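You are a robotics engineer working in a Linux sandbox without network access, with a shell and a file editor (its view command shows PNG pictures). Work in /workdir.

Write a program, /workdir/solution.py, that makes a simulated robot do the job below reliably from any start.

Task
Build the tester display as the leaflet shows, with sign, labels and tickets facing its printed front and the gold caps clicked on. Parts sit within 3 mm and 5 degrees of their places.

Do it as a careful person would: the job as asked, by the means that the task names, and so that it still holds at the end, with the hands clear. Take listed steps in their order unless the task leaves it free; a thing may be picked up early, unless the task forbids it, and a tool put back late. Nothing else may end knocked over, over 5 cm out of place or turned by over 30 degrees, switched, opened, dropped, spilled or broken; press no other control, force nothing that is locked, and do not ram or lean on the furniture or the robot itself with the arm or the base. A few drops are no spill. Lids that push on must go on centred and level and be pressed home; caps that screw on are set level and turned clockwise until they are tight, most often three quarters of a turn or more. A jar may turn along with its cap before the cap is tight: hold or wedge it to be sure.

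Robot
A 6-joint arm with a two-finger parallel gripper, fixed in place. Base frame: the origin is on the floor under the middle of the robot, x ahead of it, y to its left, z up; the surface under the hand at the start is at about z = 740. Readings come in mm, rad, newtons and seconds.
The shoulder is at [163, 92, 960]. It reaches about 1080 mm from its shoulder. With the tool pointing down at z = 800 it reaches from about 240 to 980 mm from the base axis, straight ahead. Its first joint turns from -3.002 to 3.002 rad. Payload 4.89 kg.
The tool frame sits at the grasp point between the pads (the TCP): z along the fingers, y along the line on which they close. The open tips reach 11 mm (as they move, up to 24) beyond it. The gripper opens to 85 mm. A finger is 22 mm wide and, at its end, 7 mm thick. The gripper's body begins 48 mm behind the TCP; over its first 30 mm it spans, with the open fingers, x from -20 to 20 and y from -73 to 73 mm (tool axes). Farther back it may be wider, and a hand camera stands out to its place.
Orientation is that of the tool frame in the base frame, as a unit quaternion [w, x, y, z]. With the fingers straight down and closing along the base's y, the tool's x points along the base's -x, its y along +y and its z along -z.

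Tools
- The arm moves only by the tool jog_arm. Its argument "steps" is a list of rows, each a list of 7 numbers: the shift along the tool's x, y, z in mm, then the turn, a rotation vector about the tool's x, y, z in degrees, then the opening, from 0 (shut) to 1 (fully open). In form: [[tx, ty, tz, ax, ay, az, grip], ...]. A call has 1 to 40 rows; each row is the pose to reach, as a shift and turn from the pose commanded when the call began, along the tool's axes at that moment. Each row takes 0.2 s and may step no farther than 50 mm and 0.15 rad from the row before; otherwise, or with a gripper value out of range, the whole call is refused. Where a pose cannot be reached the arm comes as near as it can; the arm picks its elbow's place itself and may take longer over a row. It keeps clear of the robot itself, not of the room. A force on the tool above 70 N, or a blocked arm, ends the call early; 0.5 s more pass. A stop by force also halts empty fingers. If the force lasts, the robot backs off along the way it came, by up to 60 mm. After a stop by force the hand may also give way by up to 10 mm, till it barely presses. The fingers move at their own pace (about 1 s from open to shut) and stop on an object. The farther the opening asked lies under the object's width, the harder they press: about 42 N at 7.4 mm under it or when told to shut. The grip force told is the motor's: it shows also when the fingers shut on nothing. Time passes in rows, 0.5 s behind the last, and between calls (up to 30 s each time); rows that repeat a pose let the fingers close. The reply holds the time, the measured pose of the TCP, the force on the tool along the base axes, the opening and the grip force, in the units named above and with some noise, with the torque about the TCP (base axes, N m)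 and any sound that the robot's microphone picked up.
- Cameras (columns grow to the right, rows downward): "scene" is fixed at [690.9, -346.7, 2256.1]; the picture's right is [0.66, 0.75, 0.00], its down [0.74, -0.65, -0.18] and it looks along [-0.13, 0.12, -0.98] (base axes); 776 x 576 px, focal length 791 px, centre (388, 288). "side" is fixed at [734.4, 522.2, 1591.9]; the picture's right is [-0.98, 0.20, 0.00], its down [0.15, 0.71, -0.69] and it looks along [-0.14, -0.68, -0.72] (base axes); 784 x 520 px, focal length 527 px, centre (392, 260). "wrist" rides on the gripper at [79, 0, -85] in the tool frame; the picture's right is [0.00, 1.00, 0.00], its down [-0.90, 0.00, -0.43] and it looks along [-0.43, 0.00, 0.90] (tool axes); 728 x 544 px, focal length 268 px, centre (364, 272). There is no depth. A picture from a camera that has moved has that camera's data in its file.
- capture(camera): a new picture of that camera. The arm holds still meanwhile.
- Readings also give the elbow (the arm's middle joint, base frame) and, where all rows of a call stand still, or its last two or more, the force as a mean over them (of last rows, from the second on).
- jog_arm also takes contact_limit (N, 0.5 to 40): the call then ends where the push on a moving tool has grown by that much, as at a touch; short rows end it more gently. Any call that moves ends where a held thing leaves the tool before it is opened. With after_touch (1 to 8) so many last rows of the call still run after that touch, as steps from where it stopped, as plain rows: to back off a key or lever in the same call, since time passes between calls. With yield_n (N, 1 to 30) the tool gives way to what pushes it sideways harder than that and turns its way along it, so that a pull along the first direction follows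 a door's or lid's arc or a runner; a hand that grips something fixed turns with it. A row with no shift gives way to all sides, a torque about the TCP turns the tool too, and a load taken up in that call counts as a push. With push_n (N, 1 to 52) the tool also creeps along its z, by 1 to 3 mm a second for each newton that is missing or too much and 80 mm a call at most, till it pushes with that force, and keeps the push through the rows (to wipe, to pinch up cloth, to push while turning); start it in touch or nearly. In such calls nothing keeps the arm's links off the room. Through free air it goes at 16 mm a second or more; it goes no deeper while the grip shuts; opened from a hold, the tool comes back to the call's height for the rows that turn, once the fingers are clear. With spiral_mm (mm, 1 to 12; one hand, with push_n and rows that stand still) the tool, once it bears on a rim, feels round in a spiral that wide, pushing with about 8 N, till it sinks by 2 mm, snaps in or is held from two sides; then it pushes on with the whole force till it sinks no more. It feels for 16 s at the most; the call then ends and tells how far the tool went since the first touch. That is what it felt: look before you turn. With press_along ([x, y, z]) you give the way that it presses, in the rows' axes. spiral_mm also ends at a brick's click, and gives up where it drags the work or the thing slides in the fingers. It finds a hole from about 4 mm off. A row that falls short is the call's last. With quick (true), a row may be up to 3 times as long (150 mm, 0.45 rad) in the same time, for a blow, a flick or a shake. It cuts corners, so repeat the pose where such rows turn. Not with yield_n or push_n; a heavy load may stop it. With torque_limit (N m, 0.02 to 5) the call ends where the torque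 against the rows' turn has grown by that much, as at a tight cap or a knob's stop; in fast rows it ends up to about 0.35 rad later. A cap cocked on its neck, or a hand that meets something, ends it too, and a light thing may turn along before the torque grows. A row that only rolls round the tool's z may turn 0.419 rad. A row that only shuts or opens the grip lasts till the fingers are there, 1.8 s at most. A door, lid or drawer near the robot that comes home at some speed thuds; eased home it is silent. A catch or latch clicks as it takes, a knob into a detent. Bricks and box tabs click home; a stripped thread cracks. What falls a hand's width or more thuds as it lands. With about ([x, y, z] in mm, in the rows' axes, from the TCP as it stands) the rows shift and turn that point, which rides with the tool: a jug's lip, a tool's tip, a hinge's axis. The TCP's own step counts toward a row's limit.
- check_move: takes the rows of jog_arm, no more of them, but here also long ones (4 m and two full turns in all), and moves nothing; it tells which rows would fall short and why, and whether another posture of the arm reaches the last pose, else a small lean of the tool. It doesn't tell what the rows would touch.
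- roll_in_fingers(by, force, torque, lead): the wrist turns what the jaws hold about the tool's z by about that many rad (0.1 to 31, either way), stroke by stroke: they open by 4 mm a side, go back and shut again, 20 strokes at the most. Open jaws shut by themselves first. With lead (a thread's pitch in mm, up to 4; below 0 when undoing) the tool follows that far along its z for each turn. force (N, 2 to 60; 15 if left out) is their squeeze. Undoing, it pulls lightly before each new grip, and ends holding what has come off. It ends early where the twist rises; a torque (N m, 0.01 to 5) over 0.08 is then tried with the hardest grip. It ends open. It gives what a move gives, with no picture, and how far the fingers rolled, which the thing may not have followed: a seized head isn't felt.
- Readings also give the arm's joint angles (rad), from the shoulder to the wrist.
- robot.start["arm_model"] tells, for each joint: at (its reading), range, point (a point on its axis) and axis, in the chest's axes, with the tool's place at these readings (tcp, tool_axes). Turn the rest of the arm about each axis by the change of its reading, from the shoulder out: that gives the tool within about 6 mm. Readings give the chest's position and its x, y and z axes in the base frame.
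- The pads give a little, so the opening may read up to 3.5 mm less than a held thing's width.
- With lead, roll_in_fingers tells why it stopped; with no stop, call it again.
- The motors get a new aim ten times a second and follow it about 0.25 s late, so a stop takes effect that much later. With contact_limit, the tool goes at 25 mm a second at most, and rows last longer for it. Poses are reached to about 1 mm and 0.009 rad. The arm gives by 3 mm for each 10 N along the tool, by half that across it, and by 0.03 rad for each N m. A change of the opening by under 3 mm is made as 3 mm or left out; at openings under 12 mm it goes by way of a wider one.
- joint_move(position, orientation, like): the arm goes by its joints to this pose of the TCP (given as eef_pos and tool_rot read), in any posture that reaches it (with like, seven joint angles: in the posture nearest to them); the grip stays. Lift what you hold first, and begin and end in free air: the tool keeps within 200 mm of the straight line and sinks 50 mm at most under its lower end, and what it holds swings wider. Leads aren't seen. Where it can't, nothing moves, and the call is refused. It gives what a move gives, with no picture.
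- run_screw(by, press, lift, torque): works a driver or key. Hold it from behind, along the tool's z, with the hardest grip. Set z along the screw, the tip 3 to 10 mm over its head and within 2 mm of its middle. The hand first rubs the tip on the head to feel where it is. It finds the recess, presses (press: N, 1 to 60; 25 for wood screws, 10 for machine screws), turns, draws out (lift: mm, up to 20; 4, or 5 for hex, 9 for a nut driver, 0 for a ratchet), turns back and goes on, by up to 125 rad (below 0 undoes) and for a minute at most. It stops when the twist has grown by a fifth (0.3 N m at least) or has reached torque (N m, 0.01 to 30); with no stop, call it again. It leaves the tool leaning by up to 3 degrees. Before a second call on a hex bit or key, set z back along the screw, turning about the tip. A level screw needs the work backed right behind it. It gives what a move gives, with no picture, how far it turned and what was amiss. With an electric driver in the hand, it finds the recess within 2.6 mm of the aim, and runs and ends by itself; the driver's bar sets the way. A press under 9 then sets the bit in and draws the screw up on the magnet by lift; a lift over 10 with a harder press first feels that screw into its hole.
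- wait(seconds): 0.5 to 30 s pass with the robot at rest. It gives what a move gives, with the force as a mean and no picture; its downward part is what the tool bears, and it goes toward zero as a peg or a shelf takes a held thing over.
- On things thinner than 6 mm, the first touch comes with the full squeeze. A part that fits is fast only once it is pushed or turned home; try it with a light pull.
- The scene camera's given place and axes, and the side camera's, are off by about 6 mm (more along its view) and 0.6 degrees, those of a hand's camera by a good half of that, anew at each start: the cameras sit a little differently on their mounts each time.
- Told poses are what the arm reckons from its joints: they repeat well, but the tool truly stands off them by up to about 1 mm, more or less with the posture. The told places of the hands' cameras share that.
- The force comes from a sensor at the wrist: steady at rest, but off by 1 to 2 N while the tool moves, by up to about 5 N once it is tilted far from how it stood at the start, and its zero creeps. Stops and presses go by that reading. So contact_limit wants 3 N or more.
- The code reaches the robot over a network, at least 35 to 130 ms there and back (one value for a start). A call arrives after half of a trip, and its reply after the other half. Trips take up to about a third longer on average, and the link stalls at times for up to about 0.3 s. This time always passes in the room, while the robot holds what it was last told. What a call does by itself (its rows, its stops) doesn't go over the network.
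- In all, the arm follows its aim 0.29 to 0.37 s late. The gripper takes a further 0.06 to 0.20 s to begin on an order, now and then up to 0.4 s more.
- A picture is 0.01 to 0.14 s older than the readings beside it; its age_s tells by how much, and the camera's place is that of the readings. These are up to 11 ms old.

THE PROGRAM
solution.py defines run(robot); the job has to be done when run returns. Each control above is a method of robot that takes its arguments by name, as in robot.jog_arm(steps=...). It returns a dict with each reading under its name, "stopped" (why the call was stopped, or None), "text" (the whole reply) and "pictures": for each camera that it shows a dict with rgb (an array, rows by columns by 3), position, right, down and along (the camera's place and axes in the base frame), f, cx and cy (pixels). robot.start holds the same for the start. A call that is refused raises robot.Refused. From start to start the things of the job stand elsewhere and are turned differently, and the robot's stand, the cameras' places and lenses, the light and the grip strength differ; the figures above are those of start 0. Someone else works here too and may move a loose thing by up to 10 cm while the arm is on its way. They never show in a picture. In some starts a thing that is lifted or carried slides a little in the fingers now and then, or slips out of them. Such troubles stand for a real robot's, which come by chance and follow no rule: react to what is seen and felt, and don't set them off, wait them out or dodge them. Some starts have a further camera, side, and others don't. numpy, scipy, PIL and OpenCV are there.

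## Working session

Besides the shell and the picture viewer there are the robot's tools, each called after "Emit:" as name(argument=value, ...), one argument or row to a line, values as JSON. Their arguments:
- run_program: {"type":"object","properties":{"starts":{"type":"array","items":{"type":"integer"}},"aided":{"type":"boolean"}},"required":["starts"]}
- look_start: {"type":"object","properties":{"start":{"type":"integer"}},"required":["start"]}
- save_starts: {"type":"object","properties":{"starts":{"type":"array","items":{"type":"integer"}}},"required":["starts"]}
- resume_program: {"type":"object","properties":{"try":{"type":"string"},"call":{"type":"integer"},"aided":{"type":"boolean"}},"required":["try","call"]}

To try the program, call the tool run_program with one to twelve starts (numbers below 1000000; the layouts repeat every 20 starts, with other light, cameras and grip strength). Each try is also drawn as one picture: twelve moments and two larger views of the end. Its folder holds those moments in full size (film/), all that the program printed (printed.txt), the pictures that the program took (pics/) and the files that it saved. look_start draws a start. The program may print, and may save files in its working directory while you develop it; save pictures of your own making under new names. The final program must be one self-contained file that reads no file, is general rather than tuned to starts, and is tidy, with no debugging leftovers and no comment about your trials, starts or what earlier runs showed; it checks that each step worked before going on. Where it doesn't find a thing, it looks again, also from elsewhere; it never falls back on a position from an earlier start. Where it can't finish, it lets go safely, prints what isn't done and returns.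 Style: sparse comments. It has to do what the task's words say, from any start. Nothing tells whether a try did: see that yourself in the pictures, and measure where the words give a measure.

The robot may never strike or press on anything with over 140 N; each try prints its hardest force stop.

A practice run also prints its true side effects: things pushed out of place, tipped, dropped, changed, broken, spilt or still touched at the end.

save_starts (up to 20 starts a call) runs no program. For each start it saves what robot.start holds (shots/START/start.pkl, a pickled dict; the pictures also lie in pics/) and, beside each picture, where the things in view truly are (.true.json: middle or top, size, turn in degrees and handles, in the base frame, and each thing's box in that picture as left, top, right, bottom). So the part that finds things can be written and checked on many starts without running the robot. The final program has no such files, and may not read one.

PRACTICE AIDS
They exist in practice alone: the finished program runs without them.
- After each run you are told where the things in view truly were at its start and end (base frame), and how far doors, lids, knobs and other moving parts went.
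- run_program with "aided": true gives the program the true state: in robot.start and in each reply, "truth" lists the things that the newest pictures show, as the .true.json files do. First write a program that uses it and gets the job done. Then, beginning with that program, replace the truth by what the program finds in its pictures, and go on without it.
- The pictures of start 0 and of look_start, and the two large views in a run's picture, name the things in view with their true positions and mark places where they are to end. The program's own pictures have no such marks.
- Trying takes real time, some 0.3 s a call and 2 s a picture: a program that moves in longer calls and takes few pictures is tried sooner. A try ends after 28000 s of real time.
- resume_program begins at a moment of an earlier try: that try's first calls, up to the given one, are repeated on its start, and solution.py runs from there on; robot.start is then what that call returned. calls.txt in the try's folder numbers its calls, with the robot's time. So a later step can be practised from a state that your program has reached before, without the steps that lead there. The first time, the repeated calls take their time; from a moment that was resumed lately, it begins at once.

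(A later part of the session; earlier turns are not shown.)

```bash
cd /workdir; wc -l dev/p*.py; ls runs | tail -20
```

```text
   243 dev/p1.py
   233 dev/p2.py
   516 dev/p3.py
   180 dev/p4.py
   439 dev/p5.py
   779 dev/p6.py
    24 dev/plans.py
  2414 total
022_start205
022_start206
022_start207
022_start208
022_start209
022_start210
022_start211
023_start212
023_start213
023_start214
023_start215
023_start216
023_start217
023_start218
023_start219
023_start220
023_start221
023_start224
023_start228
024_start228
```

```bash
cd /workdir; cat dev/p6.py
```

```text
# ---------------------------------------------------------------- building

STEEPEST = 62.0
PAD_SPOTS = ((11, 11), (7, 7), (4.5, 8), (3, 3), (1.7, 11), (1.35, 1.35))  # from a pad's end and lower side
SIGN_STAND = shift(y=-13.5)
UNSEEN, UNCLICKED = "isn't to be seen in its place", "hasn't clicked"


@dataclass
class Grasp:
    tool: np.ndarray            # the tool in the part's frame
    width: float
    opening: float
    cost: float = 0.0
    entry: np.ndarray = None    # the tool as its fingers begin to shut

    def __post_init__(self):
        self.entry = self.tool if self.entry is None else self.entry


@dataclass
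class Goal:
    pose: np.ndarray
    depth: float = 0.0
    cost: float = 0.0
    spin: float = None  # for a part's own place: how it is turned there


def spiral(count):
    """Offsets that cover a disc evenly, from its middle outward, and differently for each count."""
    k = np.arange(count)
    return 0.46 * np.sqrt(k)[:, None] * np.c_[np.sin(2.4 * k + count), np.cos(2.4 * k + count)]


def close_to(a, b, distance, angle):
    change = untwist(inv(a) @ b)
    return norm(change[:3]) < distance and norm(change[3:]) < angle


def rise_over(part, pose, tool):
    """The way out that takes the finger tips over the part."""
    tips = apply(tool, tip_reach(0) * UP)
    return float(np.clip(apply(pose, part.kind.shape.skin)[:, 2].max() - tips[2] + 12, 20, 80))


def grasps(part, cramped=False):
    """The ways to hold a part. A fallen or cramped one is taken aslant, with the pads' corners if need be."""
    kind, margin = part.kind, part.kind.margins[0]
    for lean, (index, (x, height, inset)), (yaw, width) in itertools.product(
            kind.leans, enumerate(kind.grips), kind.widths.items()):
        tool = shift(x, 0, height) @ pointing_down(yaw, lean) @ shift(z=inset - tip_reach(width))
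        yield Grasp(tool, width, width + margin, (lean < 0) / 2 + index / 2)
    for index, (centre, widths) in enumerate(kind.pinches if cramped or tilt(part.pose) > 6 else ()):
        for (yaw, width), lean in itertools.product(widths.items(), np.arange(-180, 180, 7.5)):
            pinch = centre @ pointing_down(yaw, lean)
            side, across, along = (part.pose @ pinch)[2, :3]
            if -along >= np.cos(np.radians(STEEPEST)) and abs(across) < (0.3 if kind.round else 0.6):
                for inset, aside in PAD_SPOTS:
                    tool = pinch @ shift(np.sign(side) * (11 - aside), 0, inset - tip_reach(width))
                    if gap(apply(tool, hand_points(round(width + 4))), kind.shape.bulk, 1) >= 1:
                        cost = index + (11 - inset) / 4 + (11 - aside) / 10
                        yield Grasp(tool, width, width + min(margin, 14), cost)
    if kind is SIGN and part.fallen:
        yield from scoops(np.sign(part.pose[2, 1]))


def scoops(back_up):
    """Grasps of the lying sign in which one finger reaches under its top edge."""
    for yaw, x, roll, opening in itertools.product((90, -90), (0, 25, -25, 50, -50), (20, 35, 45, 55), (31, 21)):
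        sine, cosine = np.sin(np.radians(roll)), np.cos(np.radians(roll))
        inset = min(25, (opening / 2 - 3 - 1.5 * cosine) / sine)
        depth = inset * cosine - 1.5 * sine
        top, hand = shift(x, 0, SIGN.shape.height), pointing_down(yaw) @ shift(z=-tip_reach(3))
        yield Grasp(top @ shift(z=-depth) @ hand, 3, opening, 4 + abs(x) / 20 + 60 / depth,
                    top @ shift(z=-inset) @ turn(x=-back_up * roll) @ hand)


class Planner(Surveyor):
    """Chooses how to take a part and where to take it."""

    def target(self, part):
        """Where a part belongs, going by the parts that take it."""
        if not part.hosts:
            return self.base @ part.place
        seats = np.tile(part.place[:3, 3] + part.depth * UP, (len(part.hosts), 1))
        if len(seats) == 2:
            seats[:, 0] = [host.place[0, 3] for host in part.hosts]
        moved = np.array([apply(inv(self.base) @ host.pose @ inv(host.place), seat)
                          for host, seat in zip(part.hosts, seats)])
        across = moved[-1] - moved[0]
        return (self.base @ shift(*(moved - seats).mean(0)) @ part.place
                @ turn(z=np.degrees(np.arctan2(across[1], across[0]))))

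    def awkwardness(self, tool, width, opening, rise, solids):
        """How tight it is for the hand to come to this pose and to leave it; inf if it can't."""
        stations = [shift(*h * way_out(tool)) @ tool for h in np.linspace(0, rise, 2 + int(rise / 22))]
        if not all(map(self.arm.reaches, (stations[0], stations[-1]))):
            return np.inf
        if gap(apply(tool, hand_points(round(width))), self.grounds(), 0) < -0.8:
            return np.inf
        room = 9.0
        for station in stations:
            room = self.clearance(station, opening, solids, room)
            if room < 1.2:
                return np.inf
        return 30 / room - 30 / 9 + 150 * max(0, self.arm.posture(stations[-1]).stretch - 0.95)

    def ease(self, pose, choice, solids):
        """The cost of the handiest of some grasps on a part in a pose."""
        lowest = np.inf
        options = [(grasp.cost + slant(pose @ grasp.entry) / 16, grasp) for grasp in choice
                   if slant(pose @ grasp.entry) < STEEPEST]
        for cost, grasp in sorted(options, key=lambda option: option[0]):
            if cost < lowest:
                lowest = min(lowest, cost + self.awkwardness(pose @ grasp.entry, grasp.width, grasp.opening, 25, solids))
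        return lowest

    def plan(self, part, goals, choice=None):
        """The handiest grasp that is clear both at the part and at one of the goals, with that goal."""
        if not goals:
            return None
        held = part is self.held
        choice = choice or ([Grasp(inv(self.hold), self.grasp.width, 0)] if held else list(grasps(part)))
        solids, known = self.obstacles(part, BASE) + [BASE.solids[0].at(raised(self.base, -2))], {}
        first = part.pose @ np.array([grasp.entry for grasp in choice])
        last = np.array([goal.pose for goal in goals])[:, None] @ np.array([grasp.tool for grasp in choice])
        costs = np.degrees(np.arccos(np.clip(-last[..., :3, 1] @ self.base[:3, 0], -1, 1))) / 90
        costs += [grasp.cost for grasp in choice]
        for miss in () if held else part.misses:
            tips, camera = norm((first - miss)[:, :3] @ [[0, 79], [0, 0], [0, -85], [1, 1]], axis=1).T
            costs += 8 * (tips < 10) + np.clip(12 - camera / 10, 0, 8)
        costs += [[goal.cost + norm(untwist(inv(part.pose) @ goal.pose)[3:]) / 200] for goal in goals]
        for ends in [last] if held else [first, last]:
            angles = slant(ends)
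            costs += np.where(angles > STEEPEST, np.inf, angles / 16 + (angles / 40) ** 2)
            costs += 6 * ends[..., 2, 1] ** 2

        def tightness(pose, tool, width, opening, least):
            key = (np.rint(tool * 20).astype(int).tobytes(), width, opening)
            if key not in known:
                known[key] = self.awkwardness(tool, width, opening, max(least, rise_over(part, pose, tool)), solids)
            return known[key]

        best, lowest = None, np.inf
        for i, j in zip(*np.unravel_index(np.argsort(costs, None), costs.shape)):
            goal, grasp, cost = goals[i], choice[j], costs[i, j]
            if cost >= lowest:
                break
            if not held:
                cost += tightness(part.pose, first[j], grasp.width, grasp.opening, 0)
            if cost < lowest:
                shortfalls = (0, 2.5) if goal.depth and part.fallen else (0,)
                cost += min(4 * short + tightness(goal.pose, raised(last[i, j], short), grasp.width,
                                                  grasp.width + part.kind.margins[1], goal.depth + 18)
                            for short in shortfalls)
            if cost < lowest:
                best, lowest = (grasp, goal), cost
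        if best: dbg("plan", part.name, "width", best[0].width, "slants", slant(part.pose @ best[0].entry), slant(best[1].pose @ best[0].tool), "yaw", yaw_and_swing(inv(self.base) @ best[1].pose @ best[0].tool)[0], "goal", best[1].spin, untwist(inv(self.mat) @ best[1].pose).round(), lowest)  #dbg
        else: dbg("no plan", part.name, len(goals))  #dbg
        return best

    def free_spots(self, part):
        """Places on the mat with room to set a part down, the roomiest first."""
        x, y = grid_of(np.array(MAT_SIZE) / 2 - 45, 20)
        points = apply(self.mat, np.c_[x.ravel(), y.ravel(), np.full(x.size, 10)])
        room = np.min([solid.distance(points) for solid in self.obstacles(part)], axis=0)
        worth = np.minimum(room, 75) - 0.03 * norm(points - part.pose[:3, 3], axis=1) - 0.05 * y.ravel()
        worth[room < norm(part.kind.shape.skin[:, :2], axis=1).max() * (0.3 if part.kind is SHELF else 1) + 6] = -np.inf
        found = []
        while len(found) < 5 and worth.max() > -np.inf:
            found.append(points[worth.argmax()])
            worth[norm(points - found[-1], axis=1) < 50] = -np.inf
        return [standing(point - 10 * UP, heading(self.base)) for point in found]

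    def ledges(self, sign):
        """Where the fallen sign can lie on the base with room for a finger under its top edge."""
        back_up, solids, goals = np.sign(sign.pose[2, 1]), self.obstacles(sign), []
        lying = shift(z=1.5) @ turn(x=90) @ turn(z=90 - 90 * back_up) @ shift(z=20 - SIGN.shape.height)
        sides = (0, BASE.size[1]), (90, BASE.size[0]), (-90, BASE.size[0])
        for (yaw, across), along in itertools.product(sides, range(-60, 61, 20)):
            pose = self.base @ turn(z=yaw) @ shift(along, -across / 2) @ lying
            goals.append(Goal(pose, 0, self.ease(pose, scoops(back_up), solids) + abs(along) / 30))
        return goals

    def beds(self, part, spots):
        """Where a fallen part can lie on the mat, the cheaper the more room there is to stand it up."""
        shape, up, solids = part.kind.shape, part.pose[2, :3], self.obstacles(part)
        upper = np.degrees(np.arctan2(up[0], -up[1])) * part.kind.round
        sides = [turn(x=-90) @ turn(z=spin - upper) @ shift(*-shape.middle) for spin in (0, 90, 180, 270)]
        heights = [-apply(side, shape.skin)[:, 2].min() for side in sides]
        sides = [raised(side, height) for side, height in zip(sides, heights)
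                 if height < 1.2 * min(heights) and side[2, :3] @ up > -0.3 + 0.6 * (abs(up[2]) < 0.5)]
        goals = []
        for spot, yaw in itertools.product(spots, range(-180, 180, 30)):
            bed = spot @ turn(z=yaw)
            tools = [bed @ shift(0, shape.height / 3, 12) @ pointing_down(*hand) @ shift(z=-tip_reach(40))
                     for hand in ((0, -35), (180, 45))]
            cost = 40 + sum(min(12, self.awkwardness(tool, 40, 60, 30, solids)) for tool in tools)
            goals += [Goal(bed @ side, 0, cost) for side in sides]
        return goals

    def resting_places(self, part):
        """Where a part can wait: in its rack, upright on the mat or, if it has fallen, lying more handily."""
        kind, spots = part.kind, self.free_spots(part)
        goals = self.beds(part, spots) if part.fallen else []
        if kind is SIGN and part.fallen:
            goals += self.ledges(part)
        if part.home is not None:
            goals += [Goal(part.home @ turn(z=spin), kind.rack[2] - RACK_FLOOR, spin / 90) for spin in (0, 180)]
        for (rank, spot), yaw in itertools.product(enumerate(spots), range(-180, 180, 30)):
            cost = 4 + rank + abs(yaw) / (100 if part.fallen else 15)
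            goals.append(Goal(spot @ turn(z=yaw), 0, cost + 20 * (kind in (SIGN, TICKET))))
        racks, others = self.racks(), self.things(part, BASE)
        base = [BASE.solids[0].at(self.base)]
        return [goal for goal in goals if gap(skin := apply(goal.pose, kind.shape.skin), others, 1) >= 1
                and (goal.depth or gap(skin, others + racks, 4) >= 4 and gap(skin + 5 * UP, base, 4) >= 4)]

    def homeward(self, part, choice):
        """A grasp and a goal that take a part to its own place, or None."""
        if part.kind is SIGN and tilt(part.pose) > 8:
            return self.plan(part, [Goal(self.base @ SIGN_STAND, spin=0)], choice)
        if part.fallen and part.kind.round:
            return None
        return self.plan(part, [Goal(self.target(part) @ turn(z=spin), part.depth, spin=spin)
                                for spin in part.kind.spins], choice)

    def leads_on(self, part, pose):
        """Whether a part that rested in a pose could be taken to its place or, if it lay, be stood up."""
        present, part.pose = part.pose, pose
        choice = list(grasps(part))
        upright = [goal for goal in self.resting_places(part) if tilt(goal.pose) < 20] if part.fallen else []
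        found = self.homeward(part, choice) or self.plan(part, upright, choice)
        part.pose = present
        return found is not None

    def halfway(self, part, choice):
        """A grasp and a goal that leave a part where it is handier to take, or None."""
        goals = [goal for goal in self.resting_places(part) if not close_to(goal.pose, part.pose, 15, 15)]
        tried = []
        while len(tried) < 6 and (found := self.plan(part, goals, choice)):
            if self.leads_on(part, found[1].pose):
                return found
            tried.append(found)
            goals = [goal for goal in goals if not close_to(goal.pose, found[1].pose, 60, 50)]
        return tried[0] if tried else None

    def next_move(self, part):
        for cramped in (False, True)[int(tilt(part.pose) > 6):]:
            choice = list(grasps(part, cramped))
            found = self.homeward(part, choice) or self.halfway(part, choice)
            if found:
                return found
        return None

    def fingertips_at(self, part, point, stroke=np.zeros(3)):
        """The handiest pose in which the shut finger tips come down to a point and can make a stroke."""
        solids, options = self.obstacles(part, BASE) + [BASE.solids[0].at(raised(self.base, -2))], []
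        for lean, yaw in itertools.product(range(0, 51, 10), range(-180, 180, 30)):
            tool = frame((self.base @ pointing_down(yaw, lean))[:3, :3])
            tool = shift(*point - apply(tool, (10 * (lean > 0), 0, tip_reach(0)))) @ tool
            cost = max(self.awkwardness(shift(*share * stroke) @ tool, 0, 0, 25, solids) for share in (0, 0.5, 1))
            if gap(apply(raised(tool, 4), hand_points(0)), part.solids(), 1) >= 1:
                options.append((cost + lean / 8 + abs(yaw) / 200, tool))
        cost, tool = min(options, key=lambda option: option[0], default=(np.inf, None))
        if cost == np.inf:
            raise NoWay(f"the hand can't get at the {part.name}")
        return tool

    def nudges(self, part):
        """Strokes that bring a part into the open, the best first: from where, by how much, whether on its top."""
< truncated lines 271-444 >
...ET)),
                   blockers=self.things(part) + hiding, floor=max(rim, part.veil(pose)))

    def line_up(self, part, spin, doubt):
        """Holds the part over its place and looks at both. Returns the place."""
        aside = shift(y=-60, z=12) if part.kind is SIGN else shift()
        for _ in range(3):
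            self.travel(raised(self.target(part) @ aside @ turn(z=spin) @ inv(self.hold), part.depth + 18))
            view = self.look()
            slid = self.feel_hold(view)
            if part.kind.round:
                angle = untwist(inv(part.pose) @ self.facing(part, part.pose, [view]))[5]
                if part.kind in (POT, TESTER): dbg("in hand facing", angle)  #dbg
                self.hold = self.hold @ turn(z=angle * (abs(angle) < 20))
            self.follow_base([view])
            for host in part.hosts:
                pose, share = self.seen_in_place(host, [view], 1.0 * (host.kind is SHELF))
                dbg("host", host.name, untwist(inv(self.base @ host.place) @ pose), share, level=1 + (not doubt))  #dbg
                host.pose = pose if share > 0.5 and (doubt or host.kind is SHELF) else self.base @ host.place
            target = self.target(part) @ turn(z=spin)
            if slid < 3:
                return target
            if part.kind is SIGN:
                self.regrip_sign()
            elif not self.plan(part, [Goal(target, part.depth)]):
                break
        raise Trouble(f"the {part.name} has slid in the fingers")

    def height_over(self, target):
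        return (self.arm.pose @ self.hold)[2, 3] - target[2, 3]

    def seat(self, target, depth, tries):
        """Lowers the held part into a hole, trying beside it where it meets the rim."""
        arm, kind, rim = self.arm, self.held.kind, depth
        above = raised(target @ inv(self.hold), rim + 3)
        arm.glide(raised(above, max(0.0, (arm.aim - above)[2, 3])))
        blocked, doubt = arm.advance((above - arm.aim)[:3, 3], 4), 2.5
        for dx, dy in () if blocked else spiral(tries) * kind.search:
            arm.settle(raised(target @ shift(dx, dy) @ inv(self.hold), rim + 3))
            arm.advance(-(depth + 10) * UP, 4, 1.5 if kind.squeeze < 5 else 3)
            sunk = rim - self.height_over(target)
            dbg("descent", (dx, dy), depth - sunk, arm.reply["force"], arm.reply.get("heard"))  #dbg
            if doubt < sunk < depth - 1.2 and kind is not CAP:
                arm.advance(-(depth - sunk + 6) * UP, 10, 2)
                sunk = rim - self.height_over(target)
                dbg("push", depth - sunk, arm.reply["force"])  #dbg
            if sunk > max(3.5, depth - 6):
                return True
            arm.glide(raised(arm.aim, max(0.0, sunk) + 3), 10)
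            if -2.5 < sunk < doubt:
                rim, doubt = rim - sunk, 1.4
        arm.glide(raised(arm.aim, 15), 10)
        return False

    def seat_sign(self, sign, target):
        """Dips one tab into its groove, leans that post aside a little, and swings the other tab in."""
        arm = self.arm

        def tipped(x, z, angle):
            return target @ shift(x, 0, sign.depth + z) @ turn(y=-angle) @ inv(self.hold)

        arm.glide(raised(arm.aim, 24))
        arm.glide(tipped(0, 42, 0))
        arm.settle(tipped(2.3, 40, 6))
        arm.jog([arm.aim] * 3)
        free = np.array(arm.reply["moment"])
        for pose in (tipped(2.3, 1.7, 6), tipped(-2.5, 1.7, 6), tipped(-1.9, -9, 0), tipped(0, -14, 0)):
            stopped = arm.jog(between(arm.aim, pose, 4, 1), contact_limit=4)
            torque = (arm.reply["moment"] - free) @ target[:3, 1]
            dbg("sign entry", bool(stopped), self.height_over(target), arm.reply["force"], torque)  #dbg
            if stopped or abs(torque) > 0.16:
                break
        else:
            arm.advance((raised(self.base @ sign.place @ inv(self.hold), -9) - arm.aim)[:3, 3], 7)
            dbg("sign down", self.height_over(target), arm.reply["force"])  #dbg
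            if self.height_over(target) < 8:
                return True
        arm.glide(raised(arm.aim, sign.depth + 45 - self.height_over(target)), 10)
        return False

    def install(self, part, spin):
        """Puts the held part in its place."""
        self.arm.snapped = False
        for attempt, tries in enumerate((7, 16, 30)):
            if part.kind is SIGN and (attempt or tilt(part.pose) > 8):
                self.regrip_sign()
            target = self.line_up(part, spin, attempt > 0)
            dbg_state(self, "inspected " + part.name)  #dbg
            if self.seat_sign(part, target) if part.kind is SIGN else self.seat(target, part.depth, tries):
                break
        else:
            raise Trouble(f"the {part.name} doesn't go in")
        if part.kind is CAP and not self.arm.snapped:
            self.arm.advance(-14 * UP, 24, 2)
            dbg("click", self.arm.reply.get("heard"), self.arm.reply["force"])  #dbg
        part.done, part.clicked = True, self.arm.snapped
        self.let_go(target @ turn(z=-spin))

    def set_down(self, goal):
        """Puts the held part in its rack or on the mat. Tells whether it did."""
        arm = self.arm
        self.travel(raised(goal.pose @ inv(self.hold), goal.depth + 20))
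        with contextlib.suppress(Trouble):
            self.feel_hold(self.look())
        if goal.depth:
            if not self.seat(goal.pose, goal.depth, 16):
                return False
        else:
            arm.glide(raised(goal.pose @ inv(self.hold), 20))
            arm.advance(-34 * UP, 3, 3)
        dbg("set down", self.height_over(goal.pose))  #dbg
        self.let_go(goal.pose)
        return True

    def put_away(self, rack=True):
        """Sets down what the fingers hold, wherever that can be done."""
        goals = [goal for goal in self.resting_places(self.held) if rack or not goal.depth]
        while found := self.plan(self.held, goals):
            if self.set_down(found[1]):
                return
            goals = [goal for goal in goals if not goal.depth]
        for spot in self.free_spots(self.held)[:1]:
            with contextlib.suppress(NoWay):
                self.travel(self.within_reach(raised(spot, 60 + self.held.kind.shape.height) @ pointing_down()))
        self.arm.advance(-320 * UP, 3, 8)
        self.let_go(self.arm.pose @ self.hold)

    def nudge(self, part):
        """Pushes or rolls a part that the fingers can't get round into the open, with their shut tips."""
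        arm = self.arm
        for point, stroke, on_top in self.nudges(part):
            with contextlib.suppress(NoWay):
                tool = self.fingertips_at(part, point, stroke)
                break
        else:
            raise Trouble(f"the hand can't get at the {part.name}")
        dbg("nudge", apply(inv(self.mat), point), stroke @ self.mat[:3, :3], on_top, slant(tool))  #dbg
        arm.grip(0)
        self.travel(raised(tool, 22))
        touched = arm.advance(-25 * UP, 3, 3)
        if on_top:
            arm.press(4, stroke)
        else:
            arm.settle(raised(arm.pose, 0.6 * touched))
            arm.advance(stroke, 7)
            arm.glide(shift(*25 * UP - 3 * unit(stroke)) @ arm.aim, 10)
        part.pose = shift(*stroke) @ part.pose

    def move(self, part):
        """Takes a part to its place, or a step nearer to that."""
        found = None if part.fallen and len(part.misses) > 1 else self.approach(part, self.next_move)
        if found is None:
            part.misses = ()
            self.nudge(part)
        else:
            grasp, goal = found
            self.close_on(part, grasp)
            self.lift()
            if goal.spin is not None:
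                return self.install(part, goal.spin)
            if not self.set_down(goal):
                self.put_away(rack=False)
        pose, share = self.look_closely(part, apply(part.pose, part.kind.shape.middle))
        if share > 0.6:
            part.pose = pose
        else:
            part.lose()

    def press_cap(self, cap):
        """Presses a cap home from above with the shut finger tips."""
        arm = self.arm
        on_top = self.fingertips_at(cap, apply(cap.pose, CAP.shape.height * UP))
        self.travel(raised(on_top, 22))
        arm.grip(0)
        arm.snapped = False
        for force in (32, 50):
            if not cap.clicked:
                arm.settle(raised(on_top, 6))
                arm.advance(-12 * UP, 4, 3)
                arm.press(force)
                cap.clicked = arm.snapped
                dbg("top press", force, cap.clicked, untwist(inv(on_top) @ arm.pose))  #dbg

    def straighten(self, sign):
        """Takes hold of the seated sign and brings it, and the posts with it, back to the middle."""
        place = self.base @ sign.place
        found = self.approach(sign, lambda part: self.plan(part, [Goal(place)]))
        if found:
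            self.close_on(sign, found[0])
            try:
                self.arm.settle(raised(place, (sign.pose - place)[2, 3]) @ inv(self.hold))
            finally:
                self.let_go(place)
            for part in self.parts:
                if part.done and part.kind in (POST, CAP):
                    part.pose = self.base @ part.place

    def fault(self, part, views, enough=0.45):
        """What the views show to be wrong with a seated part, or None."""
        pose, share = self.seen_in_place(part, views, 1.5)
        if share < enough:
            dbg("UNSEEN", part.name, share)  #dbg
            return UNSEEN
        part.pose = self.facing(part, pose, views)
        off = inv(self.base @ part.place) @ part.pose
        dbg("SEEN", part.name, untwist(off), share, len(views))  #dbg
        if part.kind is CAP and not part.clicked:
            return UNCLICKED
        if norm(apply(off, part.kind.shape.middle) - part.kind.shape.middle) > 2.4 or tilt(off) > 3.5:
            return "isn't quite in its place"
        if part.kind.spins is not ANY_WAY and min(abs(wrap(heading(off) - s)) for s in part.kind.spins) > 3:
            return "doesn't face the front"
        return None

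    def examine(self, part):
        """A seated part's fault, going by a glance or, if that leaves a doubt, by views from three sides."""
        if part.kind is not SIGN:
            fault = self.fault(part, [self.look()], part.kind.plain + 0.05)
            if fault in (None, UNCLICKED):
                return fault
        middle = apply(part.pose, part.kind.shape.middle)
        views = self.look_from([(middle, 130 + part.kind.shape.radius, yaw, 35) for yaw in (-45, 0, 45)])
        self.follow_base(views)
        return self.fault(part, views)

    def mend(self, part, fault):
        sign = self.part_of(SIGN)
        pinned = any(other.done and (part in other.hosts or other.kind is CAP and part is sign)
                     for other in self.parts)
        if fault is UNCLICKED:
            self.press_cap(part)
        elif part.kind in (POST, SIGN, CAP) and sign.done and fault is not UNSEEN:
            self.straighten(sign)
        elif not pinned and not part.clicked:
            part.done = False
            if fault is UNSEEN:
                part.lose()

    def free_hand(self):
        arm = self.arm
        part = self.held
        if part and arm.holds():
            self.put_away()
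            return part.lose()
        if part:
            self.held = None
            part.lose(arm.pose @ self.hold)
        clear = raised(arm.aim, 45)
        if arm.reaches(clear):
            arm.advance(45 * way_out(arm.aim), 10, 15)

    def see_to(self, part):
        """Works at a part until it sits in its place and looks right, as far as that can be done."""
        mended, troubles = 0, collections.Counter()
        for _ in range(24):
            try:
                if self.upset or part.pose is None:
                    self.free_hand()
                    self.arm.grip(FULL_OPENING)
                    self.survey_again()
                    self.upset = False
                self.arm.jog([self.arm.aim])  #dbg
                dbg_state(self, "before " + part.name)  #dbg
                if part.pose is None:
                    raise Trouble(f"the {part.name} isn't to be found")
                if not part.done:
                    self.move(part)
                    continue
                part.flaw = self.examine(part)
                if part.flaw is None or mended == 2:
                    return
                print(f"The {part.name} {part.flaw}.")
                mended += 1
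                self.mend(part, part.flaw)
            except Trouble as trouble:
                dbg("TROUBLE", trouble)  #dbg
                print(f"At the {part.name}: {str(trouble)[:70]}.")
                self.upset = True
                troubles[str(trouble)] += 1
                if troubles[str(trouble)] == 6:
                    break
        raise Trouble(f"the {part.name} can't be put in its place")

    def front_views(self):
        stations = [(-110, 20, 60, 230, -30, 35), (0, 71, 170, 260, 0, 35), (0, -20, 40, 230, 0, 40),
                    (110, 20, 60, 230, 30, 35), (0, 0, 60, 330, 0, 15)]
        views = self.look_from([(apply(self.base, s[:3]), *s[3:]) for s in stations])
        self.follow_base(views)
        return views

    def build(self):
        if "resume" in _S: _load(self, _S["resume"])  #dbg
        for attempts_left in (2, 1, 0):
            if self.surveyed: break  #dbg
            try:
                self.survey()
                break
            except Trouble:
                if not attempts_left:
                    raise
        for part in self.parts:
            if part.done: continue  #dbg
            self.see_to(part)
        self.arm.grip(FULL_OPENING)
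        for _ in range(2):
            views = self.front_views()
            doubtful = [part for part in self.parts if self.fault(part, views)]
            for part in doubtful:
                self.see_to(part)
            if not doubtful:
                break

    def finish(self):
        """Lets go safely, takes the hand clear, and tells what isn't done."""
        if self.base is not None:
            with contextlib.suppress(Trouble):
                self.free_hand()
            with contextlib.suppress(Trouble):
                self.arm.grip(FULL_OPENING)
                clear = self.vantage(self.base[:3, 3], 420, 0, 20)
                if clear is not None:
                    self.travel(clear)
        wanting = [f"the {part.name} {part.flaw if part.done else 'is not in its place'}"
                   for part in self.parts if part.flaw or not part.done]
        print("Not done: " + "; ".join(wanting) + "." if wanting else "The display is built.")


def run(robot):
    builder = Builder(robot)
    _S["builder"] = builder  #dbg
    try:
        builder.build()
    except Trouble as trouble:
        print(f"Stopped: {trouble}.")
    finally:
        builder.finish()
```

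```bash
cd /workdir; sed -n 268,448p dev/p6.py
```

```text
    def nudges(self, part):
        """Strokes that bring a part into the open, the best first: from where, by how much, whether on its top."""
        shape, solids, options = part.kind.shape, self.obstacles(part), []
        middle, skin = apply(part.pose, shape.middle), apply(part.pose, shape.skin)
        fence = solids + [block(2000, 200, -99, 99, 0, -MAT_SIZE[1] / 2 - 100).at(self.mat)]
        choice = [grasp for grasp in grasps(part) if slant(part.pose @ grasp.entry) < 25][::1 + 2 * part.kind.round]

        def outside(way, distance):
            points = middle + np.arange(0, shape.radius + 20, 0.5)[:, None] * way
            return points[np.argmax(shape.distance(apply(inv(part.pose), points)) > distance)]

        for angle, length in itertools.product(range(0, 360, 20), (20, 50)):
            way = turn(z=angle)[:3, 0]
            rooms = [gap(skin + share * length * way + 2.5 * UP, fence, 25) for share in (0, 0.3, 0.65, 1)]
            if min(rooms) > min(rooms[0], 2) - 0.7:
                cost = min(20, self.ease(shift(*length * way) @ part.pose, choice, solids)) - rooms[-1] / 5
                cost += self.rng.uniform(0, 3)
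                options.append((cost, np.r_[outside(-way, 17)[:2], skin[:, 2].min() + 1], (length + 6) * way, False))
                rolls = part.kind.round and part.fallen and abs(way @ part.pose[:3, 2]) < 0.5
                if rolls or skin[:, 2].min() > self.mat[2, 3] + 3:
                    options.append((cost + 2, outside(UP, 0), length * way, True))
        return [option[1:] for option in sorted(options, key=lambda option: option[0])]


class Builder(Planner):
    """Takes the parts one by one, seats them, checks them, and puts right what has gone wrong."""

    def __init__(self, robot):
        super().__init__(robot)
        self.grasp = None
        self.upset = False

    def approach(self, part, choose):
        """Brings the hand over a part and makes sure of where that is. Returns choose's grasp and goal."""
        arm = self.arm
        for _ in range(4):
            found = choose(part)
            if found is None:
                return None
            grasp, before = found[0], part.pose
            if abs(arm.opening - grasp.opening) > 3:
                arm.grip(grasp.opening)
            tool = before @ grasp.entry
            over = shift(*rise_over(part, before, tool) * way_out(tool)) @ tool
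            views = []
            if part.kind in (SIGN, TICKET) and not part.fallen:
                self.travel(self.within_reach(shift(*15 * UP - 60 * self.base[:3, 1]) @ over))
                views.append(self.look())
            self.travel(over)
            views.append(self.look())
            pose, share = self.refit(part, before, views, 5)
            dbg("hover", untwist(inv(before) @ pose), share)  #dbg
            if share < (0.45 if part.doubted else part.kind.plain):
                part.doubted = True
                part.lose()
                raise Trouble(f"the {part.name} isn't where it was")
            part.pose = self.facing(part, pose, views)
            change = untwist(inv(before) @ part.pose)
            if part.kind in (POT, TESTER): dbg("facing", change[5])  #dbg
            if norm(change[:3]) < 4 and norm(change[3:]) < 7:
                self.mind_neighbours(part, views)
                return found
        raise Trouble(f"the {part.name} doesn't stand still")

    def mind_neighbours(self, part, views):
        for other in self.standing_about(part):
            if not other.done and other.kind is not CUP and norm((other.pose - part.pose)[:2, 3]) < 170:
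                share = colour_share(other, other.pose, views, self.things(other) + self.racks())
                dbg("neighbour", other.name, share, level=1 + (share > 0.4))  #dbg
                if share < 0.1 and not other.doubted:
                    other.doubted = True
                    raise Trouble(f"the {other.name} isn't where it was")

    def close_on(self, part, grasp):
        arm, tool = self.arm, part.pose @ grasp.entry
        out, rise = way_out(tool), rise_over(part, part.pose, tool)
        over, short = shift(*rise * out) @ tool, 0.0
        part.misses += (tool,)
        arm.settle(shift(*(rise - 8) * out) @ tool)
        flat = gap(apply(tool, hand_points(round(grasp.width))), self.grounds(), 1) < 1
        if arm.advance(-(rise - 8 + 5 * flat) * out, 6, 2 if flat else 5):
            growth = (tip_reach(grasp.opening) - tip_reach(grasp.width)) * tool[2, 2]
            growth -= (grasp.opening - grasp.width) / 2 * abs(tool[2, 1])
            short = (arm.pose - tool)[:3, 3] @ out + (max(growth, 0) if flat else 0.5)
            dbg("touched", short, flat, growth, arm.reply["force"])  #dbg
            if short > 3:
                arm.glide(over)
                raise Trouble(f"the fingers met something at the {part.name}")
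        arm.settle(shift(*short * out) @ tool)
        error = untwist(inv(arm.pose) @ tool) * (1, 0, 1, 0, 1, 0)
        arm.grip(grasp.width - part.kind.squeeze)
        dbg("gripped", arm.width, arm.reply["force"], untwist(inv(tool) @ arm.pose))  #dbg
        widest = grasp.width + 1.5 if grasp.entry is grasp.tool else grasp.opening - 3
        if not max(1.2, grasp.width - 4.5) < arm.width < widest:
            arm.grip(grasp.opening)
            arm.glide(over)
            raise Trouble(f"the fingers missed the {part.name}")
        self.held, self.hold, self.grasp = part, twist(error) @ inv(grasp.tool), grasp
        part.misses = ()
        if part.at_home(part.pose) and part.kind is not SIGN:
            part.home = standing(part.pose[:3, 3], heading(part.pose))

    def lift(self):
        arm, low = self.arm, self.arm.aim
        way = 36 * way_out(low) if self.grasp.entry is self.grasp.tool else 80 * UP
        try:
            arm.glide(shift(*way) @ low, 10)
        except Trouble:
            if arm.holds():
                arm.advance((low - arm.aim)[:3, 3], 3)
                self.let_go(self.held.pose)
            raise

    def let_go(self, pose):
        arm, part = self.arm, self.held
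        part.pose, self.held = pose, None
        arm.grip(max(arm.width, self.grasp.width) + part.kind.margins[1])
        out = way_out(arm.aim)
        rise = rise_over(part, pose, arm.pose) + max(0.0, (arm.pose - arm.aim)[:3, 3] @ out)
        arm.glide(shift(*rise * out) @ arm.aim, 10)

    def feel_hold(self, view):
        """Updates how the part sits in the fingers. Tells by how much it has slid."""
        part, before = self.held, view.tool @ self.hold
        shape, tips = part.kind.shape, tip_reach(self.arm.width)
        up, across = way_out(view.tool), view.tool[:3, 1]
        axes = frame(np.c_[np.cross(across, up), across, up], apply(view.tool, (tips - 10) * UP))
        pads = apply(view.tool, spots((-10, 0, 10), [0], tips - np.arange(1, 37, 5)))
        swing = 0.4 if slant(view.tool) < 25 or part.kind is SIGN else 2.0

        def tried(penalty, drop, span, loose):
            pose, share = fit(shape, shift(*-drop * up) @ before, [view], span, loose, axes)
            share *= shape.distance(apply(inv(pose), pads)).min() < 0
            return share * min(1.0, 0.5 + colour_share(part, pose, [view])) - penalty, share, pose

        found = [tried(0, 0, np.zeros(6), (0.6, 0.4, 0.6, 0.4, swing, 0.4))]
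        found += [tried(0.05 + abs(drop) / 400, drop, (0, 0, 4, 0, 0, 0), (0.6, 0.4, 4, 0.4, swing, 0.4))
                  for drop in (-4, 4, 12, 20, 28)]
        if swing > 1:
            found.append(tried(0.03, 0, (3, 0, 3, 0, 0, 0), (3, 0.4, 3, 0.4, 0.4, 0.4)))
        found.append(tried(0.3 / (1 + swing / 2), 0, (6, 0, 12, 0, 6 + 6 * swing, 0), (9, 0.4, 9, 0.4, 15, 0.4)))
        _, share, pose = max(found, key=lambda f: f[0])
        dbg("in hand", untwist(inv(axes) @ pose @ inv(before) @ axes), [f[0] for f in found], self.arm.width)  #dbg
        if share < 0.35 or not -4.5 < self.arm.width - self.grasp.width < 2.5:
            raise Trouble(f"the {part.name} isn't in the fingers as it should be")
        self.hold, part.pose = inv(view.tool) @ pose, pose
        change = untwist(inv(before) @ pose)
        return max(norm(change[:3]), norm(change[3:5]))

    def regrip_sign(self):
        """Stands the held sign on the base, where it levels itself, and takes hold of it anew."""
        arm, sign, stand, old = self.arm, self.held, self.base @ SIGN_STAND, self.grasp
        self.travel(raised(stand @ old.tool, 55))
        arm.advance(-70 * UP, 7, 3)
        dbg("sign stands", self.height_over(stand), arm.reply["force"], arm.reply["moment"])  #dbg
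        sign.pose = stand
        choice = [grasp for grasp in grasps(sign) if grasp.tool[:3, 1] @ old.tool[:3, 1] > 0]
        found = self.plan(sign, [Goal(self.target(sign), sign.depth)], choice)
        self.grasp = found[0] if found else choice[0]
        arm.grip(13)
        arm.settle(stand @ self.grasp.tool)
        arm.grip(0)
        view = self.look()
        pose, share = fit(SIGN.shape, stand, [view], (7, 0, 0, 0, 0, 0), (7, 0.6, 0.4, 0.6, 0.2, 0.4),
                          stand @ shift(z=65))
        dbg("regripped", untwist(inv(stand) @ pose), share, arm.width)  #dbg
        self.hold = inv(view.tool) @ pose
        self.lift()

    def seen_in_place(self, part, views, span=0.0):
        kind, pose = part.kind, standing(self.target(part)[:3, 3], heading(part.pose))
        spans = np.r_[span, span * (kind is not TICKET), span, kind.play, 0]
        loose = spans + (0.3, 0.3, 0.5, 0.5, 0.5, 0 if kind.round else 1)
        hiding = self.held.solids() if self.held else []
        rim = -np.inf if kind in (SIGN, CAP, SHELF) else pose[2, 3] + part.depth + 0.5
        return fit(kind.shape, pose, views, spans, loose, raised(pose, 4 * (kind is TICKET)),
                   blockers=self.things(part) + hiding, floor=max(rim, part.veil(pose)))

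    def line_up(self, part, spin, doubt):
        """Holds the part over its place and looks at both. Returns the place."""
```

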